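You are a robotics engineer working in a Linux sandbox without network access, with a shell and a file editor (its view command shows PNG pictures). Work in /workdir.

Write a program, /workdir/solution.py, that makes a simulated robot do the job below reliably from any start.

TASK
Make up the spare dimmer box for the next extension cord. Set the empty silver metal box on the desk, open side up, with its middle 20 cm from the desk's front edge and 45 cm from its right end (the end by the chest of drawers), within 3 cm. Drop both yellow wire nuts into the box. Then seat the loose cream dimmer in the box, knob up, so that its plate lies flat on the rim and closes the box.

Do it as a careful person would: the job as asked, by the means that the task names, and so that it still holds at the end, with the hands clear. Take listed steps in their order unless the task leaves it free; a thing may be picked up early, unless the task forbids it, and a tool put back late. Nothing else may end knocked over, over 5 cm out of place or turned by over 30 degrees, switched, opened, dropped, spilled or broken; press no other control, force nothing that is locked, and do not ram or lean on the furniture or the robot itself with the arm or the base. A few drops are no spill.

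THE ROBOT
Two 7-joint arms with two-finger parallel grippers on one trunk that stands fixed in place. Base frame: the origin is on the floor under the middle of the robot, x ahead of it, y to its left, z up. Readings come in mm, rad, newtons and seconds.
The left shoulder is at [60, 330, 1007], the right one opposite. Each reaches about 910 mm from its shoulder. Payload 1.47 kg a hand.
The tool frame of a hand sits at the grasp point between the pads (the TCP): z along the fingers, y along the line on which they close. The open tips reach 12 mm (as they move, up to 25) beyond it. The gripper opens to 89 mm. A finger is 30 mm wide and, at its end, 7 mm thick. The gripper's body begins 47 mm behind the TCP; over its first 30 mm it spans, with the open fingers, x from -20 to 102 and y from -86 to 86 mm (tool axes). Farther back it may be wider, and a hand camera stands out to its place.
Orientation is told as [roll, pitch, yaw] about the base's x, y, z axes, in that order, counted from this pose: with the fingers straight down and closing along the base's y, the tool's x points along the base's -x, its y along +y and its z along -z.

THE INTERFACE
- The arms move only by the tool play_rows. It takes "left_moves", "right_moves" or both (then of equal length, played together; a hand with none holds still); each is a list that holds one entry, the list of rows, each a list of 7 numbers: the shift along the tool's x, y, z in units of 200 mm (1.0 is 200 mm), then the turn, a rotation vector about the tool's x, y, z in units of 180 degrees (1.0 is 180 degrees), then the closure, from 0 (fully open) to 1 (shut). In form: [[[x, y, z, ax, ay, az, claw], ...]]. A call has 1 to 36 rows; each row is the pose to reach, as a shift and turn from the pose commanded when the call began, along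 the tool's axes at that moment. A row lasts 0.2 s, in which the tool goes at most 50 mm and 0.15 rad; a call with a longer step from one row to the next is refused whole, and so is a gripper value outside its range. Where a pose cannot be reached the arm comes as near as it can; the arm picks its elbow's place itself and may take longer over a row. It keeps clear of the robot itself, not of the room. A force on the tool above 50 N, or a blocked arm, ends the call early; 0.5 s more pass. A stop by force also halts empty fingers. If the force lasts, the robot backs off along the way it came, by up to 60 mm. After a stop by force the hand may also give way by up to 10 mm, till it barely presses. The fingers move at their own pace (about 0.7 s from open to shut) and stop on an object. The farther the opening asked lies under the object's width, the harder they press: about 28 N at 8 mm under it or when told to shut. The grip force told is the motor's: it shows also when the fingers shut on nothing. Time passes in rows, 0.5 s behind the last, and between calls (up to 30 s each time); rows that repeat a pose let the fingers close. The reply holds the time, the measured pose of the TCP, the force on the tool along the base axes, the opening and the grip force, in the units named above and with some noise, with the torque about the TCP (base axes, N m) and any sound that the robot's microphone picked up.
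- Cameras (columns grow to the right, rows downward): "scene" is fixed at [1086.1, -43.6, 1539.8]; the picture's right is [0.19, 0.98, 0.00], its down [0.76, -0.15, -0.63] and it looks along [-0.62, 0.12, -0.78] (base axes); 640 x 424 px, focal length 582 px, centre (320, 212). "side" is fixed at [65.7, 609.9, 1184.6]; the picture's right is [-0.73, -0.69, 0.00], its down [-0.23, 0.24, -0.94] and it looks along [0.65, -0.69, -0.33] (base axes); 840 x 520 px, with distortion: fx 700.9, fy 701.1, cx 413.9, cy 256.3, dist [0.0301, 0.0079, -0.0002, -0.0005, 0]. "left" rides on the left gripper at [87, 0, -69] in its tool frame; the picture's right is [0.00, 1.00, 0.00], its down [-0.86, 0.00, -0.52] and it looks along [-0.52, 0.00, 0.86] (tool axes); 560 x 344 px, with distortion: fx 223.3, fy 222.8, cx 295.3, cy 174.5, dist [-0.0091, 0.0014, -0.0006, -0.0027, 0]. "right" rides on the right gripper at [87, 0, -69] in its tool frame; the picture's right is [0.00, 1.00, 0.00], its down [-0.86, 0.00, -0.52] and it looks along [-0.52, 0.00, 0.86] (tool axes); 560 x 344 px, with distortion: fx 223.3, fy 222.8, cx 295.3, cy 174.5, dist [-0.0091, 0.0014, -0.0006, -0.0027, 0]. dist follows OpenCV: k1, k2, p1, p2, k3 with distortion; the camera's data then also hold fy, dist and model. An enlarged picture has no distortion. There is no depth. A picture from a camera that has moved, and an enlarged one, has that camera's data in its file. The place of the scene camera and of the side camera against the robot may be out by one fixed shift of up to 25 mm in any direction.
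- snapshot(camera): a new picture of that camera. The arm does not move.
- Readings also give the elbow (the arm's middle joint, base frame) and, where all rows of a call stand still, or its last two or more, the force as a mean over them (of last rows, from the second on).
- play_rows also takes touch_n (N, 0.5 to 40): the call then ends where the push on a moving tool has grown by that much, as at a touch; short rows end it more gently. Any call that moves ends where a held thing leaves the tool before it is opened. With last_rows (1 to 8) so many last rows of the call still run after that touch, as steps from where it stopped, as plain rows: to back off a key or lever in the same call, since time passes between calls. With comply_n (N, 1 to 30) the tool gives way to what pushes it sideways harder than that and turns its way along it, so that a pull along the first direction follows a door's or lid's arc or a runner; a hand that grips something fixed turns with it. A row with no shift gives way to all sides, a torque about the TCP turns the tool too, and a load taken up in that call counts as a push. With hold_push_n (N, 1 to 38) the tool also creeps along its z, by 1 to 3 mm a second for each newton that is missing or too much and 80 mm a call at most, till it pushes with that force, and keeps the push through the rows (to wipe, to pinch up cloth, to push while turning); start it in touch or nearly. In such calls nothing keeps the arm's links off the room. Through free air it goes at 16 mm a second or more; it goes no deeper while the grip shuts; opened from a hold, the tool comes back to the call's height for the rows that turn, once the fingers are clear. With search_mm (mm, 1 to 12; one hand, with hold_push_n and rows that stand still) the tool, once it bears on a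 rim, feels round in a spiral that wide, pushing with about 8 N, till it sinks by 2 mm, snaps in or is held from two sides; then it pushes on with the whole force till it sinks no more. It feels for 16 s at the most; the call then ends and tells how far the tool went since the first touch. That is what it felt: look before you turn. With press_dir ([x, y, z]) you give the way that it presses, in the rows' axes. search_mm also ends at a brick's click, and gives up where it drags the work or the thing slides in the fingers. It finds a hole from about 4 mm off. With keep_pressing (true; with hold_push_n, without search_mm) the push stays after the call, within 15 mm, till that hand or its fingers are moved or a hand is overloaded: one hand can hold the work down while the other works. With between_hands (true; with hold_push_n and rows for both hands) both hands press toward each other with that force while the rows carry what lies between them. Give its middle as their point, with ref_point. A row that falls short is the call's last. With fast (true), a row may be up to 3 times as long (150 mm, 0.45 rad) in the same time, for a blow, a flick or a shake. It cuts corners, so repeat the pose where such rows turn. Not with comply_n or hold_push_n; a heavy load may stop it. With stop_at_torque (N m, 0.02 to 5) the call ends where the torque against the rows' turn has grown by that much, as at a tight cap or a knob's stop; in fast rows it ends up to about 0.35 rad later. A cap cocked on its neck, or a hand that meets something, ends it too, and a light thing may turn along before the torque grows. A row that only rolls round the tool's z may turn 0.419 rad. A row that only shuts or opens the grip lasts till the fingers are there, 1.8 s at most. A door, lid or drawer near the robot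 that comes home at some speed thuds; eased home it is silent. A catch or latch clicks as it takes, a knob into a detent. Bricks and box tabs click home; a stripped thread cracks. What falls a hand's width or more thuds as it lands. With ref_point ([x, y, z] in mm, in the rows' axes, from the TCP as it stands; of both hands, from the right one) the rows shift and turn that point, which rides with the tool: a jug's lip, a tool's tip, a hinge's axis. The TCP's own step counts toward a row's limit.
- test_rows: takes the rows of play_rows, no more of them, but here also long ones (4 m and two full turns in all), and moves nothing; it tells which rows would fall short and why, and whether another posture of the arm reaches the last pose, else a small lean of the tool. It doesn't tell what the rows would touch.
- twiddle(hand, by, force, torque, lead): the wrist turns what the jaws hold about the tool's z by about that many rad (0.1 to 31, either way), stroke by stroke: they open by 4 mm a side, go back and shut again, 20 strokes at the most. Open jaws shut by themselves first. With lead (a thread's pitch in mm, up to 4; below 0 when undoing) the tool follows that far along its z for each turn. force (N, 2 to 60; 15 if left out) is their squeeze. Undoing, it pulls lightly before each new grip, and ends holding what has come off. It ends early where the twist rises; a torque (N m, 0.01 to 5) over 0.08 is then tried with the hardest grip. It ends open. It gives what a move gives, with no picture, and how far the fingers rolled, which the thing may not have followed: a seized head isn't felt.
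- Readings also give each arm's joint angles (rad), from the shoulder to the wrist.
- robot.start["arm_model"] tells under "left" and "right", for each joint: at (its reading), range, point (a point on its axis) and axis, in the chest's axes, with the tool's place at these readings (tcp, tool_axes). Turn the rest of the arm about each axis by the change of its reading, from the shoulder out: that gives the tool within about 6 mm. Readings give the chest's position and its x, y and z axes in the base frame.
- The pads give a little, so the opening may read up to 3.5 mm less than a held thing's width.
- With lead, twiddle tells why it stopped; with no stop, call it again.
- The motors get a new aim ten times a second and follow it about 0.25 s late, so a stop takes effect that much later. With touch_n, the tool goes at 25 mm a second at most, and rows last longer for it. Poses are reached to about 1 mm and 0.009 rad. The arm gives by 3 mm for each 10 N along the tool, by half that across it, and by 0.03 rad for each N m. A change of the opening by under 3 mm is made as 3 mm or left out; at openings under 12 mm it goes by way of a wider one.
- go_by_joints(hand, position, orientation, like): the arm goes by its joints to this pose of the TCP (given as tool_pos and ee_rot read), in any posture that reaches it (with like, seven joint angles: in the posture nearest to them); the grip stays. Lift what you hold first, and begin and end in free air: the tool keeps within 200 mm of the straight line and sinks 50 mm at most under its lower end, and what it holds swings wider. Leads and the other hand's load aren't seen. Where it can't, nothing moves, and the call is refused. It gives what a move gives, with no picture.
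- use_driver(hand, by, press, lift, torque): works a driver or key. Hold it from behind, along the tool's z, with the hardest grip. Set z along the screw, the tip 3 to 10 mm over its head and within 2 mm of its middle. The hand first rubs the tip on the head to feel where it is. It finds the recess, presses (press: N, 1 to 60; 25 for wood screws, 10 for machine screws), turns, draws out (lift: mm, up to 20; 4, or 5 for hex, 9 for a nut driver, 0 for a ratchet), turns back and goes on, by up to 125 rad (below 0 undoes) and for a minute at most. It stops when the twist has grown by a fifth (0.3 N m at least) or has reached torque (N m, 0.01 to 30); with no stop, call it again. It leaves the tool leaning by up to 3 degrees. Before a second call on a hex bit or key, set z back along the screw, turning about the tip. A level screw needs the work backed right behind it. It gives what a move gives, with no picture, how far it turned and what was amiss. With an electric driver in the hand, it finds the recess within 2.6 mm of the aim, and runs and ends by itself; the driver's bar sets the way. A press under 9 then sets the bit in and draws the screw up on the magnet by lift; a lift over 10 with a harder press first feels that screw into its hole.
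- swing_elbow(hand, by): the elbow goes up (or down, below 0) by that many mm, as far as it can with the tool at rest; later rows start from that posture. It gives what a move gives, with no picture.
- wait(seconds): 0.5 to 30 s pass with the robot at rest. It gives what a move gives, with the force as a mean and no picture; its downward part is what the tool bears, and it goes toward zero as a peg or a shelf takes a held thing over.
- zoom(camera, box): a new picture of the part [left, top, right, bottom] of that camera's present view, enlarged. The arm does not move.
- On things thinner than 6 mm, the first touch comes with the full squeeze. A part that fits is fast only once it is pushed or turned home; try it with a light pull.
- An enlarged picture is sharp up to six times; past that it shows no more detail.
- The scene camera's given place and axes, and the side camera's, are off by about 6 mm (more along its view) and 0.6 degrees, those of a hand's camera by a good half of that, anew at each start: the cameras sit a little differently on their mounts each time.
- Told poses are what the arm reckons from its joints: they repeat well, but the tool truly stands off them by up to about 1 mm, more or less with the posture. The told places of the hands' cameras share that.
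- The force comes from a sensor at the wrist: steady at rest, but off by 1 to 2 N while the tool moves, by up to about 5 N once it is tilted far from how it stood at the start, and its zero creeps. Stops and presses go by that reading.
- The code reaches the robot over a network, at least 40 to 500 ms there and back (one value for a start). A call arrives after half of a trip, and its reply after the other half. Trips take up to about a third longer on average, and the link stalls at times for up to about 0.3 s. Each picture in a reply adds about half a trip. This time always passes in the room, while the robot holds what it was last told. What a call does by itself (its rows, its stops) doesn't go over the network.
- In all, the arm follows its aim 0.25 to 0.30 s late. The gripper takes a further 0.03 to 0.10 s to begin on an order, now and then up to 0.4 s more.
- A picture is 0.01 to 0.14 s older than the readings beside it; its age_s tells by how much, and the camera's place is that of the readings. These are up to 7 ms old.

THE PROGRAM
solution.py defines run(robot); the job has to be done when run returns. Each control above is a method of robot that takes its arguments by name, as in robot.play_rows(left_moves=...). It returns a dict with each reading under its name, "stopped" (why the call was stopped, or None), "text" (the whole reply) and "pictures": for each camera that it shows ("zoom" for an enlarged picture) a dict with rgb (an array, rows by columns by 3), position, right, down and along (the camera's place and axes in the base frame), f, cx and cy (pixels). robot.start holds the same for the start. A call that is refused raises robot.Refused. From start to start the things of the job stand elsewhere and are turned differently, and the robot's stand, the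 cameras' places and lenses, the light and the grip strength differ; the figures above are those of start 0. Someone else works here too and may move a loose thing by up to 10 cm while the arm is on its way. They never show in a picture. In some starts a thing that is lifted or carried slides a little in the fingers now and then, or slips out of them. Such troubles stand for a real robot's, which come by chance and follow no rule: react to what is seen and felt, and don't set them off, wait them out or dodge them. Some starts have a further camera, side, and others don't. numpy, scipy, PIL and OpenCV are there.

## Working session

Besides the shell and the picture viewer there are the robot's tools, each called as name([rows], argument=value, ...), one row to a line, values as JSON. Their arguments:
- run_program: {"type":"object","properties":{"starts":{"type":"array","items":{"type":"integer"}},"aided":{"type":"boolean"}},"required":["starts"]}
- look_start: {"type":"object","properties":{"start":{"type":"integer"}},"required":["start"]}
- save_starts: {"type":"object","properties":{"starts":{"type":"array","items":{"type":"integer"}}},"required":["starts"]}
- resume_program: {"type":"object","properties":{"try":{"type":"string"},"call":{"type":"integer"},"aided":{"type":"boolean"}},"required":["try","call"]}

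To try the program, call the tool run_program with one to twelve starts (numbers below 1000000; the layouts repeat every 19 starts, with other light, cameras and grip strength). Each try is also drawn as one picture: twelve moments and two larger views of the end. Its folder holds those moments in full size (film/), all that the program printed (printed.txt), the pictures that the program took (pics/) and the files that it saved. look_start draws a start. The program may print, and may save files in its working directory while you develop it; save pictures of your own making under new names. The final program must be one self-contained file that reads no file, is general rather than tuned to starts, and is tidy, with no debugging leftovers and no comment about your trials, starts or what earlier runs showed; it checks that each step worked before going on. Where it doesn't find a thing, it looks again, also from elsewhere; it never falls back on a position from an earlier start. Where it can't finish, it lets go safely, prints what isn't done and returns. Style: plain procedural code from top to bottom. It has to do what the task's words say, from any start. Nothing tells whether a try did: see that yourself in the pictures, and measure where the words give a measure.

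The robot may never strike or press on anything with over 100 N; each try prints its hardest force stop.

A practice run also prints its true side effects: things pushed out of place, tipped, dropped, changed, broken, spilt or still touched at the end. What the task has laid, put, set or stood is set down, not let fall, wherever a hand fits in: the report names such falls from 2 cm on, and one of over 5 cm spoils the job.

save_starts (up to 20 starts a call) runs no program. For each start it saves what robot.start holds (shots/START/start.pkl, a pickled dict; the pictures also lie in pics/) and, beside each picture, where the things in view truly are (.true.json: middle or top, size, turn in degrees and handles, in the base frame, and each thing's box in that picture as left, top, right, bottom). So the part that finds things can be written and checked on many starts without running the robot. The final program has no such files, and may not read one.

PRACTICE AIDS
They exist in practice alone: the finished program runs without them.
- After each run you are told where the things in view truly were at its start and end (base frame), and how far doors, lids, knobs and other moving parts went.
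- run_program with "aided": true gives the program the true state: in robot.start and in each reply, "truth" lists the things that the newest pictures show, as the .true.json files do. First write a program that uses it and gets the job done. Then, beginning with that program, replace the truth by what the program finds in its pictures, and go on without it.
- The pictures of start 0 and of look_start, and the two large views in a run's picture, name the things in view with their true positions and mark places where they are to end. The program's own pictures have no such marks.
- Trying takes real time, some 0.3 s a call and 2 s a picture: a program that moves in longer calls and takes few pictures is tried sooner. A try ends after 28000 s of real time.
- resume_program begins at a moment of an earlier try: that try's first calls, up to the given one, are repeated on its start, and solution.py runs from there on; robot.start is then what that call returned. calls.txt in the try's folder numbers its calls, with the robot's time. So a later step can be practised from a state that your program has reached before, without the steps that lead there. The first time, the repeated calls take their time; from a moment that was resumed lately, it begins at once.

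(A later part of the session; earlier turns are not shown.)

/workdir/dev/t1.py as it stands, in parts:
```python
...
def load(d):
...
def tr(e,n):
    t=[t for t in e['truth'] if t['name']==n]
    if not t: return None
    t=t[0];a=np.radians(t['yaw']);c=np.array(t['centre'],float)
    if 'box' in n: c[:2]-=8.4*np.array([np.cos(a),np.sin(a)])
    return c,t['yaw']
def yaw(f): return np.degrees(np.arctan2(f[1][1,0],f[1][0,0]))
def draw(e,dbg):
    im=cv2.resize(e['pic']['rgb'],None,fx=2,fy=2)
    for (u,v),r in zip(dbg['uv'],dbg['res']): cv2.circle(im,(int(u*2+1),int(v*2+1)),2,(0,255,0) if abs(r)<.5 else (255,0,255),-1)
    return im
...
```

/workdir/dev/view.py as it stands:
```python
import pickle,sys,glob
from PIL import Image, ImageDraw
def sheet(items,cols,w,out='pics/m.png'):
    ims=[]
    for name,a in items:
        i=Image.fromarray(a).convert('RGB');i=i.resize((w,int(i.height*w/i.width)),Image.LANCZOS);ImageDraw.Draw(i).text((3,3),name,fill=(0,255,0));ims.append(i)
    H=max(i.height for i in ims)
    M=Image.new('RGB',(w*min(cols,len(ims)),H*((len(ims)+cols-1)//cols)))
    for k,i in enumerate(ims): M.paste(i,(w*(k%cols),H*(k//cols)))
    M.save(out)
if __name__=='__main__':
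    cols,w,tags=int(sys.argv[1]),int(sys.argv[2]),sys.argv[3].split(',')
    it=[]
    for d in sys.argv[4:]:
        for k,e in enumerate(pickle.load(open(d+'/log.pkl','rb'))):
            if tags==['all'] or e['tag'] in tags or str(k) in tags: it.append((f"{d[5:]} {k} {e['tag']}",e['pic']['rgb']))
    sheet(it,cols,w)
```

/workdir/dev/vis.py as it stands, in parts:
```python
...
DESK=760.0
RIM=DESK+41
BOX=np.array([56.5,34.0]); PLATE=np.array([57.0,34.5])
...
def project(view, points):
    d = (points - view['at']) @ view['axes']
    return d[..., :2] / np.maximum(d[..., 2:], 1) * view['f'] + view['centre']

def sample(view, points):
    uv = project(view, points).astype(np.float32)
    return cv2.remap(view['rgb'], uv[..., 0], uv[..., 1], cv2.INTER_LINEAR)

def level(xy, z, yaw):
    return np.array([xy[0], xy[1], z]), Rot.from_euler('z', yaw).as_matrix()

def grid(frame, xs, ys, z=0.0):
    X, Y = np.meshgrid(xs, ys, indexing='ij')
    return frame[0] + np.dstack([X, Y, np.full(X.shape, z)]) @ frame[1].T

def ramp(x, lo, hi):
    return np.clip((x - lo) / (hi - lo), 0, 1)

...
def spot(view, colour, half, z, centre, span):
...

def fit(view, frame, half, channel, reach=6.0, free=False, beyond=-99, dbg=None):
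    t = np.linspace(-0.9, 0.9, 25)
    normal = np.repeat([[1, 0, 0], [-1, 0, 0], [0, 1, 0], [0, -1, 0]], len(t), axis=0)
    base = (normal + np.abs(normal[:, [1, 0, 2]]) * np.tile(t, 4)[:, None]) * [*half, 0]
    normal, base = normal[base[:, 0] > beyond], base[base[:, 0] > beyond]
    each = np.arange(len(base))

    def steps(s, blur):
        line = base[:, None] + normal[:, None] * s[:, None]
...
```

View /workdir/pics/m.png

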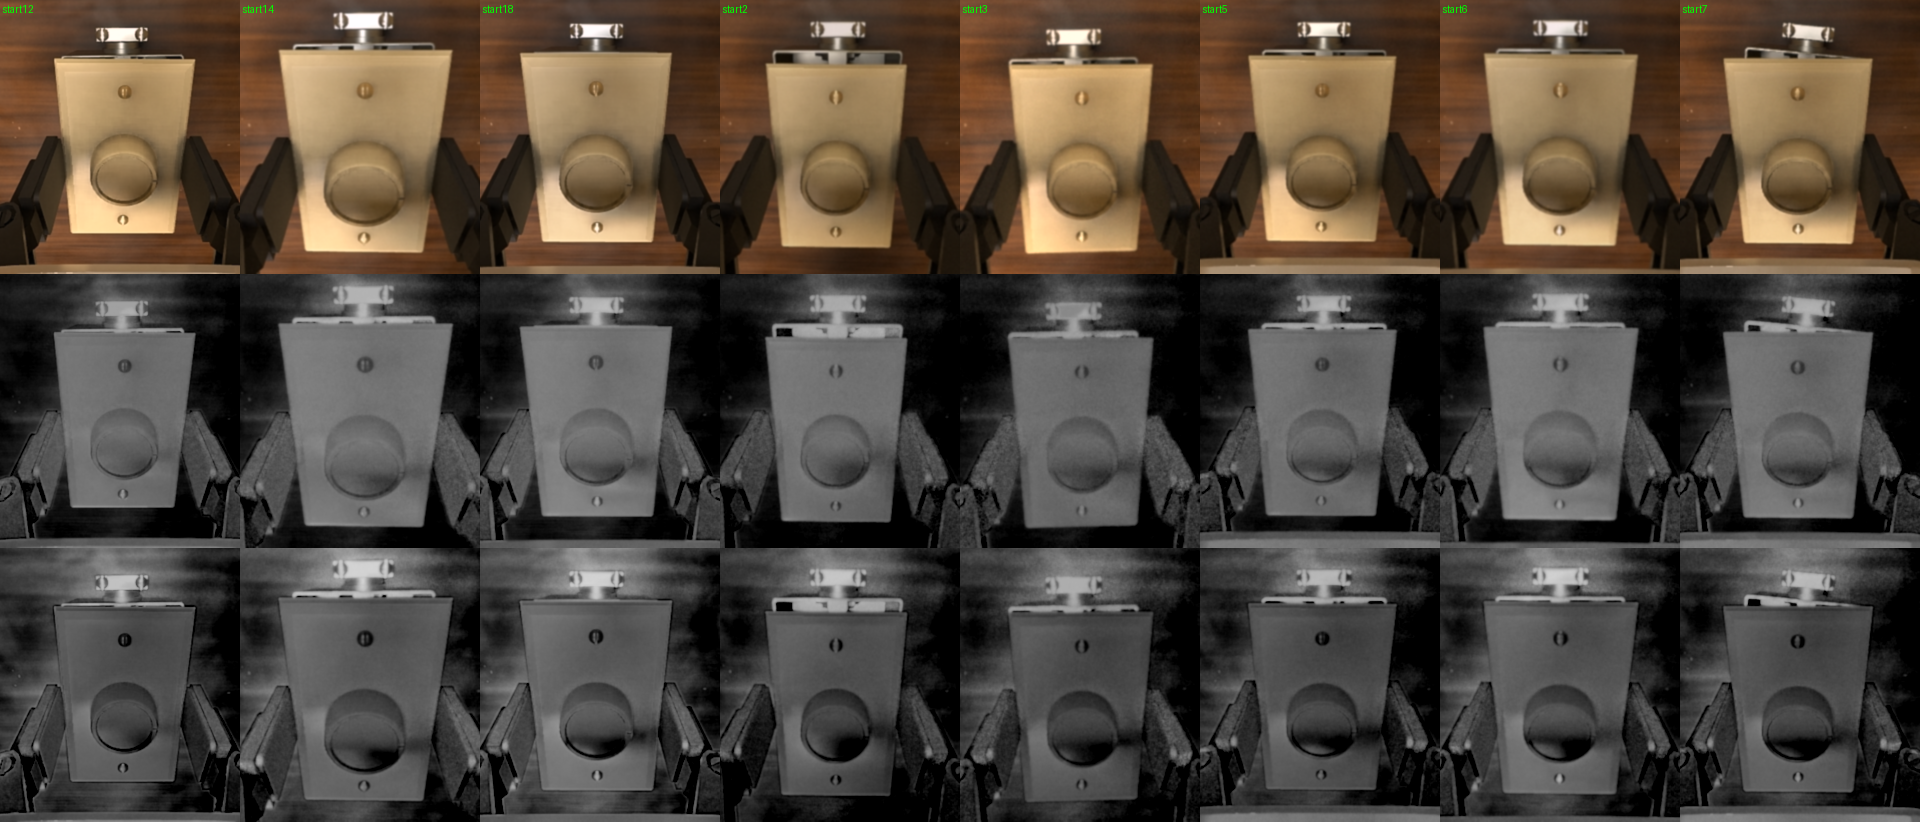

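```bash
cd /workdir && python3 - <<'E'
s=open('/workdir/dev/vis.py').read()
i=s.index('def fit(')
s=s[:i]+'''def blue(c):
    return c[..., 2]

def creaminess(c):
    r, g, b = np.moveaxis(c, -1, 0)
    return np.maximum(0, np.minimum(3.3 * (g - b), 4.1 * (g - 0.62 * r)))

def outline(half, beyond=-99.0):
    t = np.linspace(-0.9, 0.9, 25)
    normal = np.repeat([[1, 0, 0], [-1, 0, 0], [0, 1, 0], [0, -1, 0]], len(t), axis=0)
    base = (normal + np.abs(normal[:, [1, 0, 2]]) * np.tile(t, 4)[:, None]) * [*half, 0]
    return base[base[:, 0] > beyond], normal[base[:, 0] > beyond]

def nudged(frame, q):
    return frame[0] + frame[1] @ q[:3], frame[1] @ Rot.from_rotvec(q[3:] / 50).as_matrix()

def edge_profiles(view, frame, base, normal, feature, s, blur):
    line = base[:, None] + normal[:, None] * s[:, None]
    seen = feature(np.mean([sample(view, frame[0] + (line + normal[:, None, [1, 0, 2]] * k) @ frame[1].T) for k in np.linspace(-1.2, 1.2, 5)], 0))
    step = s[1] - s[0]
    fall = -gaussian_filter1d(seen, blur / step, order=1, mode='nearest') / step
    return fall, fall / (gaussian_filter1d(seen, blur / step, mode='nearest') + 15)

def fit(view, frame, base, normal, feature, widths, free, dbg=None):
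    for width in widths:
        s = np.arange(-width, width, 0.05)
        fall, contrast = edge_profiles(view, frame, base, normal, feature, s, 0.2 + 0.05 * width)
        rays = frame[0] + (base + normal * s[fall.argmax(1), None]) @ frame[1].T - view['at']

        def miss(q):
            c, D = nudged(frame, q)
            hit = (view['at'] - c + rays * ((c - view['at']) @ D[:, 2] / (rays @ D[:, 2]))[:, None]) @ D
            return np.r_[((hit - base) * normal).sum(1), 0.02 * q[2], (0.02 if free else 50) * q[3:5]]
        best = least_squares(miss, np.zeros(6), loss='soft_l1', f_scale=0.15)
        frame = nudged(frame, best.x)
    if dbg is not None: dbg.update(uv=project(view, view['at'] + rays), res=best.fun[:-3])
    good = (np.abs(best.fun[:-3]) < 0.6) & (contrast.max(1) > 0.1)
    return frame, min(good[(normal == n).all(1)].mean() for n in np.unique(normal, axis=0))

def fit_box(view, frame, beyond=-99.0, dbg=None):
    base, normal = outline(BOX, beyond)
    s = np.arange(-14, 14, 0.25)
    edge = cv2.dilate(np.clip(edge_profiles(view, frame, base, normal, blue, s, 0.6)[1], 0, 0.2), np.ones((1, 5)))
    d = np.arange(-6, 6.1, 0.75)
    nudges = np.stack(np.meshgrid(d, d, 0, 0, 0, d * 0.8), -1).reshape(-1, 6)
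    shift = nudges @ np.c_[normal, np.cross(base, normal) / 50].T
    frame = nudged(frame, nudges[edge[np.arange(len(base)), np.rint((shift - s[0]) * 4).astype(int)].sum(1).argmax()])
    return fit(view, frame, base, normal, blue, [1.5], False, dbg)

def fit_plate(view, frame, dbg=None):
    return fit(view, frame, *outline(PLATE), creaminess, [12, 4, 1.5], True, dbg)
'''
open('/workdir/dev/vis.py','w').write(s)
E
cat > dev/t4.py <<'E'
from t1 import *
it=[]
for d in sorted(glob.glob('runs/010*')):
    L=load(d); print(d)
    for k,e in enumerate(L):
        v=e['view']
        t=tr(e,'cream dimmer')
        dbg={}
        if e['tag'] in('dim_top','dim_near','final'):
            s,f=spot(v,cream,PLATE,DESK+(44 if e['tag']=='final' else 23),t[0],(120,120))
            f,q=fit_plate(v,f,dbg=dbg)
            print(f"  {k} {e['tag']} {s:.2f} {(f[0]-t[0])[:2]} z {f[0][2]-DESK:.1f} {(yaw(f)-t[1]+90)%180-90:.1f} n {np.degrees(f[1][:2,2])} q {q}")
        if e['tag'] in('dim_held','dim_over','dim_seat'):
            D=e['R']@np.diag([1,-1,-1])@Rot.from_euler('y',0.22).as_matrix()
            f=(e['p']+e['R'][:,2]*12+D[:,2]*2,D)
            f1,q=fit_plate(v,f,dbg=dbg)
            print(f"  {k} {e['tag'][4:]} {(f1[0]-t[0]).round(1)} nom {(D.T@(f1[0]-f[0])).round(1)} {np.degrees(Rot.from_matrix(D.T@f1[1]).as_rotvec()).round(1)} q {q}")
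            if q<0.6: it.append((f'{d} {k}',draw(e,dbg)[100:,300:860]))
sheet(it,5,380)
E
python3 dev/t4.py
```

```text
runs/010_start12
  28 dim_top 0.97 [-0.83  0.22] z 22.1 -0.4 n [ 0.16 -0.4 ] q 1.0
  29 dim_near 0.78 [-0.93 -0.15] z 21.7 -0.4 n [-0.26  0.31] q 1.0
  30 held [-1.4  0.2  8.6] nom [ 0.3  0.2 -1.6] [-0.3  0.9 -0.3] q 0.8
  31 held [-0.6  0.8  8.6] nom [-0.5  1.2 -2.4] [ 0.1 -2.2 -0.4] q 0.96
  32 over [-1.7  0.3  8.1] nom [-0.8  1.1 -3.7] [ 1.  -5.1 -0.3] q 0.92
  33 over [-10.3   0.6  -2.2] nom [-7.3  1.1 -5.8] [ 0.2 -8.6  0.2] q 0.72
  34 over [-1.1  0.6  8.7] nom [-0.6  0.8 -8.8] [ 0.5 -0.9 -0.6] q 0.88
  35 seat [-1.   1.1  8.5] nom [-1.   1.3 -8. ] [ 0.6 -0.8 -0.6] q 0.92
  36 final 0.93 [-0.32 -0.36] z 43.5 -0.6 n [-0.27 -0.09] q 1.0
runs/010_start14
  26 dim_top 0.95 [ 0.54 -0.13] z 24.5 0.1 n [-0.19 -0.62] q 1.0
  27 dim_near 0.79 [0.75 0.71] z 24.0 -0.0 n [-0.09 -0.18] q 1.0
  28 held [ 1.   0.1 10.8] nom [ 0.8 -0.6  0.2] [-0.5  0.8 -0. ] q 0.76
  29 held [ 1.4 -0.  10.2] nom [0.9 0.3 0.3] [ 0.2  1.  -0.1] q 0.84
  30 over [ 1.3 -0.1 10. ] nom [0.9 0.5 0. ] [ 0.4  1.1 -0.1] q 0.92
  31 over [-10.2   0.    0.4] nom [-5.6  0.5 -1.1] [-0.6 -2.4  0.4] q 0.64
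  32 over [0.8 0.6 9.9] nom [-0.2  0.7 -1.8] [-0.  -1.2 -0.1] q 1.0
  33 seat [ 1.   0.4 10.4] nom [-0.1  0.5 -2. ] [-0.2 -0.2 -0.1] q 1.0
  34 final 0.90 [0.64 0.58] z 45.7 -0.3 n [-0.62 -0.1 ] q 1.0
runs/010_start18
  26 dim_top 0.95 [ 0.6  -0.16] z 23.8 0.0 n [0.04 0.04] q 1.0
  27 dim_near 0.75 [ 1.15 -0.58] z 23.3 0.0 n [-0.16 -0.29] q 1.0
  28 held [ 1.  -1.   9.8] nom [ 1.3  1.3 -0.1] [-0.   0.6 -0.1] q 0.76
  29 held [0.4 0.3 9.4] nom [1.9 0.1 0. ] [ 0.1  0.8 -0.2] q 0.92
  30 over [ 1.2 -0.4  9.6] nom [ 2.3  0.1 -0.1] [ 0.1  0.9 -0.1] q 0.92
  31 over [-10.2  -0.5  -0.3] nom [-4.6 -0.1 -2.4] [-0.4 -3.  -0.2] q 0.56
  32 over [0.2 0.1 9.9] nom [ 2.  -0.2 -0.8] [-0.1  0.7 -0.2] q 0.96
  33 seat [0.9 0.2 9.5] nom [ 2.1  0.3 -0.3] [-0.1  0.7 -0.2] q 0.92
  34 final 0.92 [ 0.04 -0.07] z 44.7 -0.3 n [-0.32 -0.22] q 1.0
runs/010_start2
  26 dim_top 0.95 [-1.49  0.08] z 24.3 -0.6 n [-0.16  0.12] q 1.0
  27 dim_near 0.78 [-1.37  0.32] z 23.2 -0.6 n [0.39 0.14] q 1.0
  28 held [-1.4  0.5 10.1] nom [-1.4  0.9  0.2] [-2.9  1.  -0.1] q 0.32
  29 held [-1.4  0.4  9.4] nom [-1.2  1.  -1.9] [ 0.5 -2.2 -0.6] q 0.84
  30 over [-1.1  0.3  9.3] nom [-1.1  0.8 -1.9] [ 0.7 -2.1 -0.6] q 1.0
  31 over [-11.8   1.   -1.2] nom [-11.5   1.3  -7.4] [ 0.4 -5.2 -0.7] q 0.72
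  32 over [-0.7 -0.   9.1] nom [-5.9  0.9 -7.3] [ 0.1  3.  -0.6] q 0.92
  33 seat [-0.1  0.1  9.8] nom [-5.9  1.1 -7.1] [ 0.1  2.  -0.6] q 0.92
  34 final 0.89 [-0.35 -0.63] z 44.5 -0.5 n [ 0.23 -0.43] q 1.0
runs/010_start3
  28 dim_top 0.91 [1.85 2.41] z 23.8 -0.0 n [-0.15  1.02] q 1.0
  29 dim_near 0.70 [1.5  2.87] z 24.1 -0.1 n [-0.16  0.35] q 1.0
  30 held [ 2.7  2.7 12.4] nom [ 2.4 -2.4  1.8] [ 8.1  2.8 -0.3] q 0.08
  31 held [ 1.3  2.2 10.3] nom [ 2.4 -0.2 -0.6] [-0.6  1.1  0.6] q 0.84
  32 over [ 0.6  3.  10.4] nom [ 2.3  0.3 -0.5] [-0.1  1.2  0.5] q 0.92
  33 over [-9.8  3.9  1.1] nom [-3.9  0.1 -2.2] [-0.6 -2.4  0.7] q 0.72
  34 over [ 0.9  2.1 10.3] nom [-0.8 -0.2 -5.6] [1.4 3.2 0. ] q 0.88
  35 seat [ 1.   2.1 10.7] nom [-1.1  0.1 -5.5] [1.3 3.3 0. ] q 0.88
  36 final 0.84 [0.21 3.04] z 44.8 0.1 n [-0.96  0.2 ] q 1.0
runs/010_start5
  26 dim_top 0.90 [ 0.31 -0.71] z 22.5 -0.2 n [-0.05  0.54] q 1.0
  27 dim_near 0.81 [ 0.2  -0.91] z 22.4 -0.2 n [-0.06  0.31] q 1.0
  28 held [ 0.4 -0.9  9.2] nom [-1.9 -0.5 -1.7] [ 0.1  1.  -0.5] q 0.52
  29 held [ 1.  -0.9  9.3] nom [-0.3 -0.  -1.4] [-0.1  1.1 -0.4] q 0.84
  30 over [ 0.6 -0.2  8.1] nom [-0.4 -0.3 -2.7] [-0.1  1.4 -0.4] q 0.88
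  31 over [-9.6 -0.7 -0.3] nom [-6.9  0.  -3.9] [-0.2 -2.6 -0.2] q 0.68
  32 over [ 1.2 -0.5  8.6] nom [ 0.7 -0.1 -1.4] [ 0.1  1.1 -0.4] q 0.84
  33 seat [ 0.3 -1.   8.8] nom [ 0.  -0.3 -1.6] [ 0.2  1.  -0.4] q 0.88
  34 final 0.91 [ 0.34 -1.07] z 43.8 0.2 n [-0.49 -0.43] q 0.92
runs/010_start6
  28 dim_top 0.94 [-1.22  0.85] z 25.3 0.0 n [-0.25 -0.4 ] q 1.0
  29 dim_near 0.93 [-0.38  0.63] z 23.9 0.0 n [ 0.05 -1.2 ] q 1.0
  30 held [-0.2  0.4  9.7] nom [-0.9  0.1  0. ] [-0.1  1.4 -0.1] q 0.84
  31 held [ 0.  1. 11.] nom [-1.3  0.5  0.4] [-0.1  1.3 -0.2] q 0.92
  32 over [-0.4  1.  10.1] nom [-1.   0.4 -0.2] [-0.2  1.4 -0.2] q 0.96
  33 over [-11.3   0.8   0.5] nom [-7.   0.6 -0.8] [-0.7 -2.6 -0. ] q 0.68
  34 over [-0.5  1.6 10.7] nom [-0.8  0.2 -0.4] [-0.3  1.2 -0.2] q 0.96
  35 seat [-0.7  1.6 10.7] nom [-0.8  0.5 -0. ] [-0.3  1.2 -0.3] q 0.96
  36 final 0.90 [-1.36  0.9 ] z 44.9 0.2 n [-1.12 -0.58] q 1.0
runs/010_start7
  26 dim_top 0.96 [-0.22  0.21] z 23.6 -0.5 n [-0.09 -0.45] q 1.0
  27 dim_near 0.83 [-0.5  -0.11] z 22.9 -0.5 n [-0.48  0.06] q 1.0
  28 held [-0.   0.   9.6] nom [ 0.3 -0.4  0.1] [ 0.1  0.9 -0.3] q 0.76
  29 held [-0.3  0.1  9.7] nom [-1.4 -0.1  0.6] [ 0.1  0.8 -0.4] q 0.92
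  30 over [-1.   0.5 10.2] nom [-1.5  0.1  0.6] [ 0.1  0.9 -0.2] q 0.92
  31 over [-8.4  0.9  5.5] nom [-0.8 -0.1  1.5] [-0.5  0.5 -0.2] q 0.88
  32 over [-0.6  0.7  9.8] nom [-0.7  0.   0.4] [-0.2  0.8 -0.2] q 0.92
  33 seat [-0.5  0.6  9.1] nom [-0.7 -0.   0.1] [-0.2  0.8 -0.3] q 0.96
  34 final 0.90 [-1.23  0.17] z 44.5 -0.3 n [-0.38 -0.1 ] q 0.96
```

View /workdir/pics/m.png

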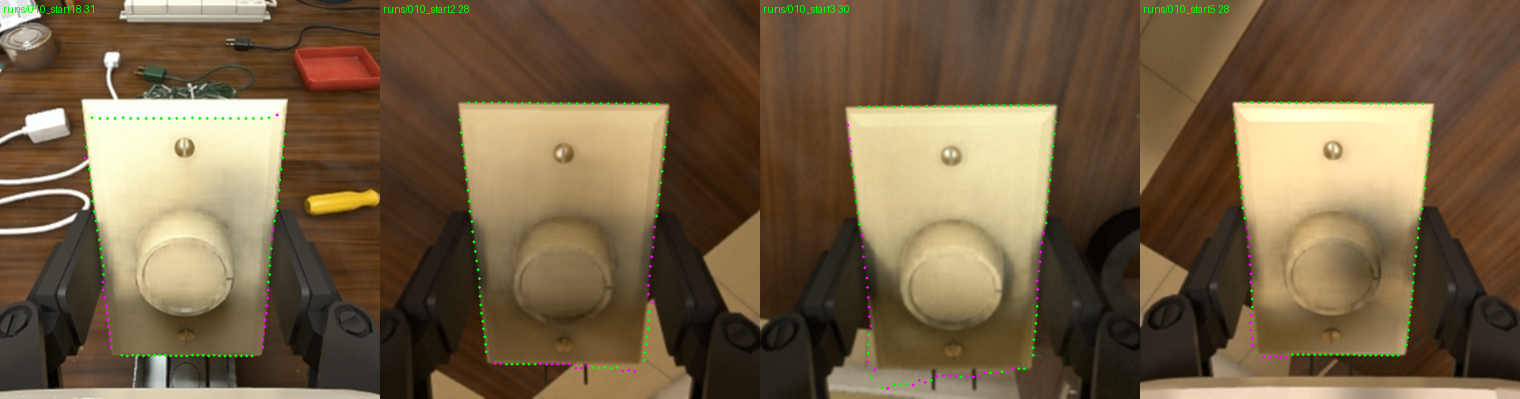

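```bash
cd /workdir && cat > dev/t6.py <<'E'
from t1 import *
for d in ('runs/010_start12','runs/010_start18'):
    L=pickle.load(open(d+'/log.pkl','rb'))
    print(d,[(e['tag'][-4:],(e['pic']['position']-e['p']-e['R']@[87,0,-69]).round(1).tolist()) for e in L[22:]])
for d in sorted(glob.glob('runs/010*')):
    L=pickle.load(open(d+'/log.pkl','rb'))
    print([ (tr(e,'galvanized metal box')[0][:2].round(0).tolist(),tr(e,'galvanized metal box')[1]) for e in L[-6:] if tr(e,'galvanized metal box')][::2])
E
python3 dev/t6.py; grep -v look runs/010_start18/log.txt | tail -22 | cut -c1-150; tail -5 runs/010_start18/calls.txt | cut -c1-300
```

```text
runs/010_start12 [('near', [-0.7, -0.6, 0.9]), ('_top', [-0.5, -0.5, 0.3]), ('near', [-1.1, -0.3, 0.7]), ('held', [-0.5, -0.3, 0.4]), ('_top', [-0.9, -0.5, 0.6]), ('_top', [-0.7, 0.7, -0.5]), ('_top', [-0.5, 0.7, 0.3]), ('near', [0.2, 0.4, -0.2]), ('held', [0.1, 0.6, -0.3]), ('held', [-0.2, 0.5, 0.1]), ('over', [-0.4, 0.5, 0.0]), ('over', [-0.4, 0.8, -0.9]), ('over', [-0.2, 0.4, -0.8]), ('seat', [-0.5, 0.8, 0.1]), ('inal', [-0.3, 0.5, 0.0])]
runs/010_start18 [('near', [-0.7, -0.0, 1.2]), ('held', [-0.5, 0.8, 0.6]), ('_top', [-0.6, 0.2, 0.8]), ('_top', [0.8, -0.2, 0.5]), ('_top', [0.3, -0.1, -0.5]), ('near', [0.9, 0.5, -0.2]), ('held', [0.8, 0.0, -0.1]), ('held', [0.4, -0.4, 0.3]), ('over', [0.7, -0.5, 0.1]), ('over', [0.4, -0.4, -0.7]), ('over', [0.4, -0.9, -0.4]), ('seat', [0.5, -0.3, -0.0]), ('inal', [0.2, -0.2, -0.2])]
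[([708.0, 31.0], 1.0), ([708.0, 31.0], 1.0), ([708.0, 31.0], 1.0)]
[([706.0, 30.0], 0.0), ([706.0, 30.0], 0.0), ([706.0, 30.0], 0.0)]
[([706.0, -20.0], 0.0), ([706.0, -20.0], 0.0), ([706.0, -20.0], 0.0)]
[([656.0, -70.0], 0.0), ([656.0, -70.0], 0.0), ([656.0, -70.0], 0.0)]
[([600.0, 29.0], 0.0), ([600.0, 29.0], 0.0), ([600.0, 29.0], 0.0)]
[([708.0, 31.0], 0.0), ([708.0, 31.0], 0.0), ([708.0, 31.0], 0.0)]
[([656.0, -70.0], 0.0), ([656.0, -70.0], 0.0), ([656.0, -70.0], 0.0)]
[([645.0, -20.0], -6.0), ([645.0, -20.0], -6.0), ([645.0, -20.0], -6.0)]
 right t 100.5 [569.4, -146.6, 842.1] err [ 0.1 -0.2 -0.6] -1.674 0.225 F [0.3, 0.4, 0.2] o 89.0 0.1 j7 2.103 elb [207.1, -226.0, 1244.1]  
 right t 103.5 [569.1, -145.7, 792.7] err [-0.2  0.7 -0. ] -1.673 0.218 F [0.2, 0.3, 0.4] o 89.0 0.0 j7 2.103 elb [223.0, -216.0, 1228.9]  
 right t 104.9 [569.1, -145.7, 792.9] err [0.  0.  0.2] -1.672 0.218 F [-0.1, 0.1, 0.7] o 68.8 24.8 j7 2.103 elb [221.9, -216.0, 1229.0]  
 right t 106.1 [569.1, -146.9, 822.7] err [-0.2 -0.5 -0. ] -1.681 0.218 F [0.2, 0.0, -1.1] o 68.8 24.7 j7 2.105 elb [213.0, -223.0, 1239.0]  
 right t 109.8 [569.7, -145.9, 822.7] err [ 0.4  0.5 -0. ] 0.001 0.22 F [0.1, 0.0, -0.2] o 68.8 24.6 j7 0.501 elb [193.0, -278.0, 1267.9]  
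 right t 112.2 [739.9, -129.7, 860.1] err [-1.1  0.3 -0.6] -0.001 0.22 F [-0.3, 0.1, -0.2] o 68.8 24.5 j7 0.356 elb [293.0, -257.1, 1177.1]  
(-15, 75, 0) right t 115.2 [741.3, -19.5, 861.4] err [0.3 0.5 0.7] 0.0 0.222 F [-0.2, 0.0, 0.0] o 68.8 25.4 j7 0.496 elb [308.0, -209.8, 1119.9]  
(-15, 140, 55) right t 118.4 [712.1, -21.4, 931.3] err [ 0.9 -1.4 -0.1] 0.003 1.175 F [-0.8, -0.3, 3.3] o 68.8 24.7 j7 1.599 elb [149.1, -71.9, 1126.0
(-15, 105, 55) right t 120.0 [711.2, -19.8, 897.0] err [-0.   0.2  0.6] 0.002 1.185 F [-0.9, -0.3, 3.9] o 68.8 25.2 j7 1.635 elb [149.0, -58.9, 1090.9
(45, 105, 55) right t 122.6 [650.7, -18.5, 896.6] err [-0.5  1.5  0.2] -0.004 1.18 F [-1.1, -0.2, 3.6] o 68.8 24.8 j7 1.628 elb [91.0, -48.0, 1095.9] 
(60, 100, 55) right t 123.6 [636.7, -20.6, 891.7] err [ 0.5 -0.6  0.3] 0.002 1.18 F [-0.9, -0.1, 3.8] o 68.8 25.5 j7 1.632 elb [78.1, -44.9, 1092.1]  
(50, 80, 55) right t 124.8 [645.5, -19.8, 870.7] err [-0.7  0.2 -0.7] 0.002 1.175 F [-1.1, -0.1, 3.7] o 68.8 24.4 j7 1.648 elb [90.0, -42.1, 1076.2]  
(40, 64, 50) right t 126.0 [659.7, -20.0, 856.9] err [0.7 0.  0.8] -0.005 1.094 F [-0.7, 0.1, 3.3] o 68.8 24.5 j7 1.602 elb [117.2, -54.0, 1101.9]  
(32, 55, 35) right t 127.9 [675.3, -20.6, 847.5] err [-0.2 -0.6 -0.3] 0.005 0.829 F [-0.5, 0.2, 2.3] o 68.8 25.1 j7 1.424 elb [193.1, -140.9, 1194.2] 
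(26, 48, 20) right t 129.3 [690.0, -19.7, 838.6] err [ 0.   0.3 -0.5] 0.0 0.572 F [-0.2, 0.2, 1.4] o 68.8 25.0 j7 0.955 elb [245.0, -205.2, 1204.1]  
(23, 44, 0) right t 130.7 [702.6, -19.7, 829.4] err [-0.4  0.3 -0.3] -0.001 0.22 F [-0.3, 0.0, 0.3] o 68.8 24.8 j7 0.592 elb [291.9, -222.0, 1160.2]  
seat right t 134.4 [703.1, -20.1, 814.5] err [ 0.1 -0.1  4.8] -0.001 0.22 F [0.3, -0.3, 1.3] o 68.8 24.7 j7 0.595 elb [295.1, -220.1, 1153.9] stopped 
[0.05, 0.08, 0.01]
 right t 135.5 [703.1, -20.1, 814.5] err [0. 0. 0.] -0.001 0.22 F [0.1, -0.2, 0.7] o 89.0 0.1 j7 0.595 elb [295.1, -220.1, 1153.9]  
 right t 136.7 [703.2, -19.7, 864.8] err [0.1 0.4 0.3] -0.001 0.22 F [-0.7, 0.0, 1.0] o 89.0 0.2 j7 0.579 elb [286.0, -223.9, 1170.1]  
 right t 137.9 [653.7, -20.4, 862.7] err [ 0.  -0.  -0.1] -0.002 0.396 F [-0.2, 0.2, 1.6] o 89.0 0.1 j7 0.789 elb [234.9, -229.0, 1225.1]  
[{'name': 'cream dimmer', 'centre': [707.0, -20.0, 795.0], 'size': [114.0, 69.0, 26.0], 'yaw': 0.0, 'tilt': 0, 'foot_top_z': [782.0, 808.0]}, {'name':
96 134.4 s zoom
97 135.5 s play_rows
98 136.7 s play_rows
99 137.9 s play_rows
100 138.0 s zoom
```

```bash
cd /workdir && cat >> dev/vis.py <<'E'

def hit(view, uv, z):
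    d = np.c_[(uv - view['centre']) / view['f'], np.ones(len(uv))] @ view['axes'].T
    return view['at'] + d * (z - view['at'][2]) / d[:, 2:]

def yellow_things(view):
    r, g, b = np.moveaxis(cv2.GaussianBlur(view['rgb'], (0, 0), 0.8), -1, 0)
    mask = ((g > 0.68 * r) & (g < r) & (g - b > 0.42 * g + 6)).astype(np.uint8)
    found = []
    for contour in cv2.findContours(mask, cv2.RETR_EXTERNAL, cv2.CHAIN_APPROX_NONE)[0]:
        uv = np.argwhere(cv2.drawContours(np.zeros_like(mask), [contour], 0, 1, -1))[:, ::-1]
        if len(uv) < 6 or uv.min() < 2 or (uv.max(0) > np.array(mask.shape[::-1]) - 3).any():
            continue
        points = hit(view, uv, DESK + 8)
        spread, way = np.linalg.eigh(np.cov(points[:, :2].T))
        width, length = 4 * np.sqrt(np.abs(spread))
        found.append((points.mean(0), width, length, np.arctan2(way[1, 1], way[0, 1])))
    return found

def lead_contrast(view, plate, end):
    G = grid(plate, end * np.arange(66, 118, 0.5), np.arange(-45, 45, 0.5), -20.0)
    red = np.log(sample(view, G)[..., 0] + 8)
    red = gaussian_filter1d(gaussian_filter1d(red, 1, axis=1), 2, axis=0)
    dark = np.clip(np.minimum(np.roll(red, 6, 1), np.roll(red, -6, 1)) - red, -0.3, 0.6)
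    rows = np.arange(len(dark))
    best = [max(dark[rows, np.rint(90 + side * (a + b * rows)).astype(int)].mean() for a in range(6, 40) for b in np.arange(-0.1, 0.21, 0.02)) for side in (-1, 1)]
    return best

def clamp(view, frame):
    xs, ys = np.arange(52, 86, 0.5), np.arange(-30, 30, 0.5)
    light = np.log(sample(view, grid((np.r_[frame[0][:2], DESK + 35], frame[1]), xs, ys))[..., 2] + 15)
    out = (np.abs(grid(level((0, 0), 0, 0), np.arange(-6, 6.1, 0.5), np.arange(-17.5, 17.6, 0.5))[..., :2]) - [4, 15]).max(-1)
    score = cv2.matchTemplate(light, (out < 0.1).astype(np.float32), cv2.TM_CCOEFF_NORMED)
    i, j = np.unravel_index(score.argmax(), score.shape)
    return score[i, j], np.array([xs[i] + 6, ys[j] + 17.5])
E
cat > dev/t7.py <<'E'
from t1 import *
import collections
S=collections.defaultdict(list)
for d in sorted(glob.glob('runs/010*')):
    L=load(d); o=d[9:]
    for k,e in enumerate(L):
        v=e['view']
        if e['tag'] in('survey','nut_top','nut_near','box_top'):
            T=[t for t in e['truth'] if 'nut' in t['name']]
            F=yellow_things(v);used=set()
            for t in T:
                uv=project(v,np.array(t['centre']))
                if not(8<uv[0]<552 and 8<uv[1]<336): continue
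                j=min(range(len(F)),key=lambda j:np.linalg.norm(F[j][0][:2]-t['centre'][:2]),default=None)
                if j is None or np.linalg.norm(F[j][0][:2]-t['centre'][:2])>10: S['miss'].append((d[14:],k,e['tag'],t['centre']));continue
                used.add(j);S[e['tag']+('in' if t['foot_top_z'][0]>761 else '')].append([*(F[j][0][:2]-t['centre'][:2]),F[j][1],F[j][2]])
            for j,f in enumerate(F):
                if j not in used and f[1]>4.5 and f[2]<45 and f[0][0]>e['front']-10 and f[0][1]>e['right']-10: S['false'].append((d[14:],k,e['tag'],(f[0][:2]-[e['front'],e['right']]).round().tolist(),round(float(f[1])),round(float(f[2]))))
        if e['tag'] in('dim_top','final'):
            t=tr(e,'cream dimmer');f,q=fit_plate(v,level(t[0],t[0][2]+10,np.radians(t[1])))
            if e['tag']=='dim_top': o+=f" leads {np.array(lead_contrast(v,f,-1))} other {np.array(lead_contrast(v,f,1))}"
            else: 
                b=tr(e,'galvanized metal box');o+=' final %.2f %s true %s'%(*clamp(v,f),(b[0]-t[0])[:2]+[0.8,0])
        if k in (8,12):
            t=tr(e,'galvanized metal box');f,q=fit_box(v,level(t[0],RIM,np.radians(t[1])))
            o+=' | %.2f %s'%clamp(v,f)+' %.2f'%clamp(v,(f[0],f[1]@np.diag([-1,-1,1])))[0]
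    print(o)
for k,v in S.items():
    if k in('miss','false'): print(k,len(v),v[:25])
    else: v=np.array(v);print(k,len(v),'mean',v.mean(0),'min',v.min(0),'max',v.max(0))
E
python3 dev/t7.py
```

```text
start12 | 0.64 [64.5  0. ] 0.35 | 0.69 [64.5  0. ] 0.40 leads [0.25 0.29] other [0.05 0.  ] final 0.52 [65.5  1.5] true [ 1.4  -1.15]
start14 | 0.54 [64.5 -0.5] 0.09 | 0.62 [64.5  0.5] 0.39 leads [0.22 0.15] other [0.05 0.01] final 0.56 [ 77.  -12.5] true [1.4 0. ]
start18 | 0.64 [64.  0.] 0.15 | 0.69 [64.5  0. ] 0.36 leads [0.26 0.21] other [0.05 0.04] final 0.55 [ 76.5 -12.5] true [-0.6  0. ]
start2 | 0.63 [64.  -0.5] 0.29 | 0.67 [64.5  0. ] 0.45 leads [0.1  0.16] other [-0.01 -0.01] final 0.60 [70.5 -0.5] true [ 6.4 -1. ]
start3 | 0.59 [64.5  0. ] 0.33 | 0.71 [64.5  0.5] 0.55 leads [0.36 0.34] other [0.03 0.  ] final 0.59 [67.   4.5] true [2.4 4. ]
start5 | 0.65 [64.5  0. ] 0.36 | 0.63 [64.  0.] 0.52 leads [0.23 0.24] other [-0.   -0.01] final 0.57 [66.5  2. ] true [2.4 0. ]
start6 | 0.60 [64.5  0. ] 0.32 | 0.66 [64.5  0. ] 0.38 leads [0.35 0.22] other [-0.02 -0.02] final 0.58 [ 77.  -12.5] true [0.4 1. ]
start7 | 0.60 [64.5  0. ] 0.33 | 0.68 [64.5  0.5] 0.45 leads [0.4  0.38] other [0.01 0.  ] final 0.60 [ 77.  -12.5] true [ 0.45 -0.12]
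survey 81 mean [ 0.62  0.53 12.09 23.51] min [-4.28 -3.13  8.22 12.36] max [ 5.96  4.54 16.65 35.32]
box_top 10 mean [-0.09  0.15 10.1  18.07] min [-1.85 -1.28  7.37 15.84] max [ 2.63  2.82 12.09 21.68]
nut_top 20 mean [ 0.87  0.11  9.18 11.05] min [-0.5  -1.57  8.28  8.82] max [ 2.1   3.86 10.61 14.16]
nut_near 16 mean [-0.02 -0.05  8.8  16.26] min [-2.46 -1.65  0.46  1.62] max [ 1.66  1.23 10.59 18.53]
miss 24 [('12', 18, 'box_top', [733.0, 32.0, 772.0]), ('12', 26, 'box_top', [733.0, 32.0, 772.0]), ('12', 27, 'box_top', [733.0, 32.0, 772.0]), ('14', 18, 'box_top', [729.0, 30.0, 772.0]), ('14', 24, 'box_top', [729.0, 30.0, 772.0]), ('14', 25, 'box_top', [729.0, 30.0, 772.0]), ('18', 18, 'box_top', [729.0, -20.0, 772.0]), ('18', 24, 'box_top', [729.0, -20.0, 772.0]), ('18', 25, 'box_top', [729.0, -20.0, 772.0]), ('2', 16, 'nut_near', [479.0, -7.0, 769.0]), ('2', 18, 'box_top', [670.0, -67.0, 772.0]), ('2', 24, 'box_top', [671.0, -68.0, 772.0]), ('2', 25, 'box_top', [671.0, -68.0, 772.0]), ('3', 24, 'box_top', [626.0, 26.0, 772.0]), ('3', 27, 'box_top', [626.0, 26.0, 772.0]), ('5', 18, 'box_top', [731.0, 31.0, 772.0]), ('5', 24, 'box_top', [731.0, 31.0, 772.0]), ('5', 25, 'box_top', [731.0, 31.0, 772.0]), ('6', 20, 'box_top', [679.0, -70.0, 772.0]), ('6', 26, 'box_top', [679.0, -70.0, 772.0]), ('6', 27, 'box_top', [679.0, -70.0, 772.0]), ('7', 18, 'box_top', [667.0, -18.0, 772.0]), ('7', 24, 'box_top', [667.0, -18.0, 772.0]), ('7', 25, 'box_top', [667.0, -18.0, 772.0])]
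surveyin 16 mean [ 1.77 -1.04 10.04 20.56] min [-9.04 -7.36  6.   11.83] max [ 5.12  3.73 16.65 31.96]
box_topin 14 mean [-0.68 -0.38  4.65  7.26] min [-3.94 -1.66  0.    3.36] max [2.14 1.38 8.27 9.1 ]
false 6 [('3', 7, 'survey', [332.0, 1147.0], 6, 6), ('3', 13, 'survey', [352.0, 1145.0], 5, 8), ('3', 19, 'survey', [351.0, 1145.0], 5, 34), ('3', 22, 'nut_near', [38.0, 174.0], 6, 17), ('3', 25, 'survey', [350.0, 1145.0], 6, 12), ('3', 26, 'survey', [193.0, 502.0], 5, 26)]
```

```bash
cd /workdir && cat > dev/t8.py <<'E'
from t1 import *
it=[]
for d in sorted(glob.glob('runs/010*')):
    L=load(d)
    seen=set()
    for k,e in list(enumerate(L))[::-1]:
        if e['tag'] in('nut_top','nut_near','box_top') and e['tag'] not in seen:
            T=[t for t in e['truth'] if 'nut' in t['name']]
            seen.add(e['tag'])
            v=e['view'];t=min(T,key=lambda t:np.linalg.norm(project(v,np.array(t['centre']))-[280,172]))
            c=cv2.GaussianBlur(sample(v,grid(level(t['centre'],DESK+8,0),np.arange(20,-20,-.25),np.arange(20,-20,-.25))),(0,0),1.5)
            r,g,b=np.moveaxis(c,-1,0)
            it.append((f'{d[14:]} {k}',np.vstack([np.clip(c,0,255),np.dstack([ramp((g-0.45*r-0.55*b)/(g+20),0,.25)*255]*3)]).astype(np.uint8)))
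sheet(it,12,160)
E
python3 dev/t8.py
```

```text
(no output)
```

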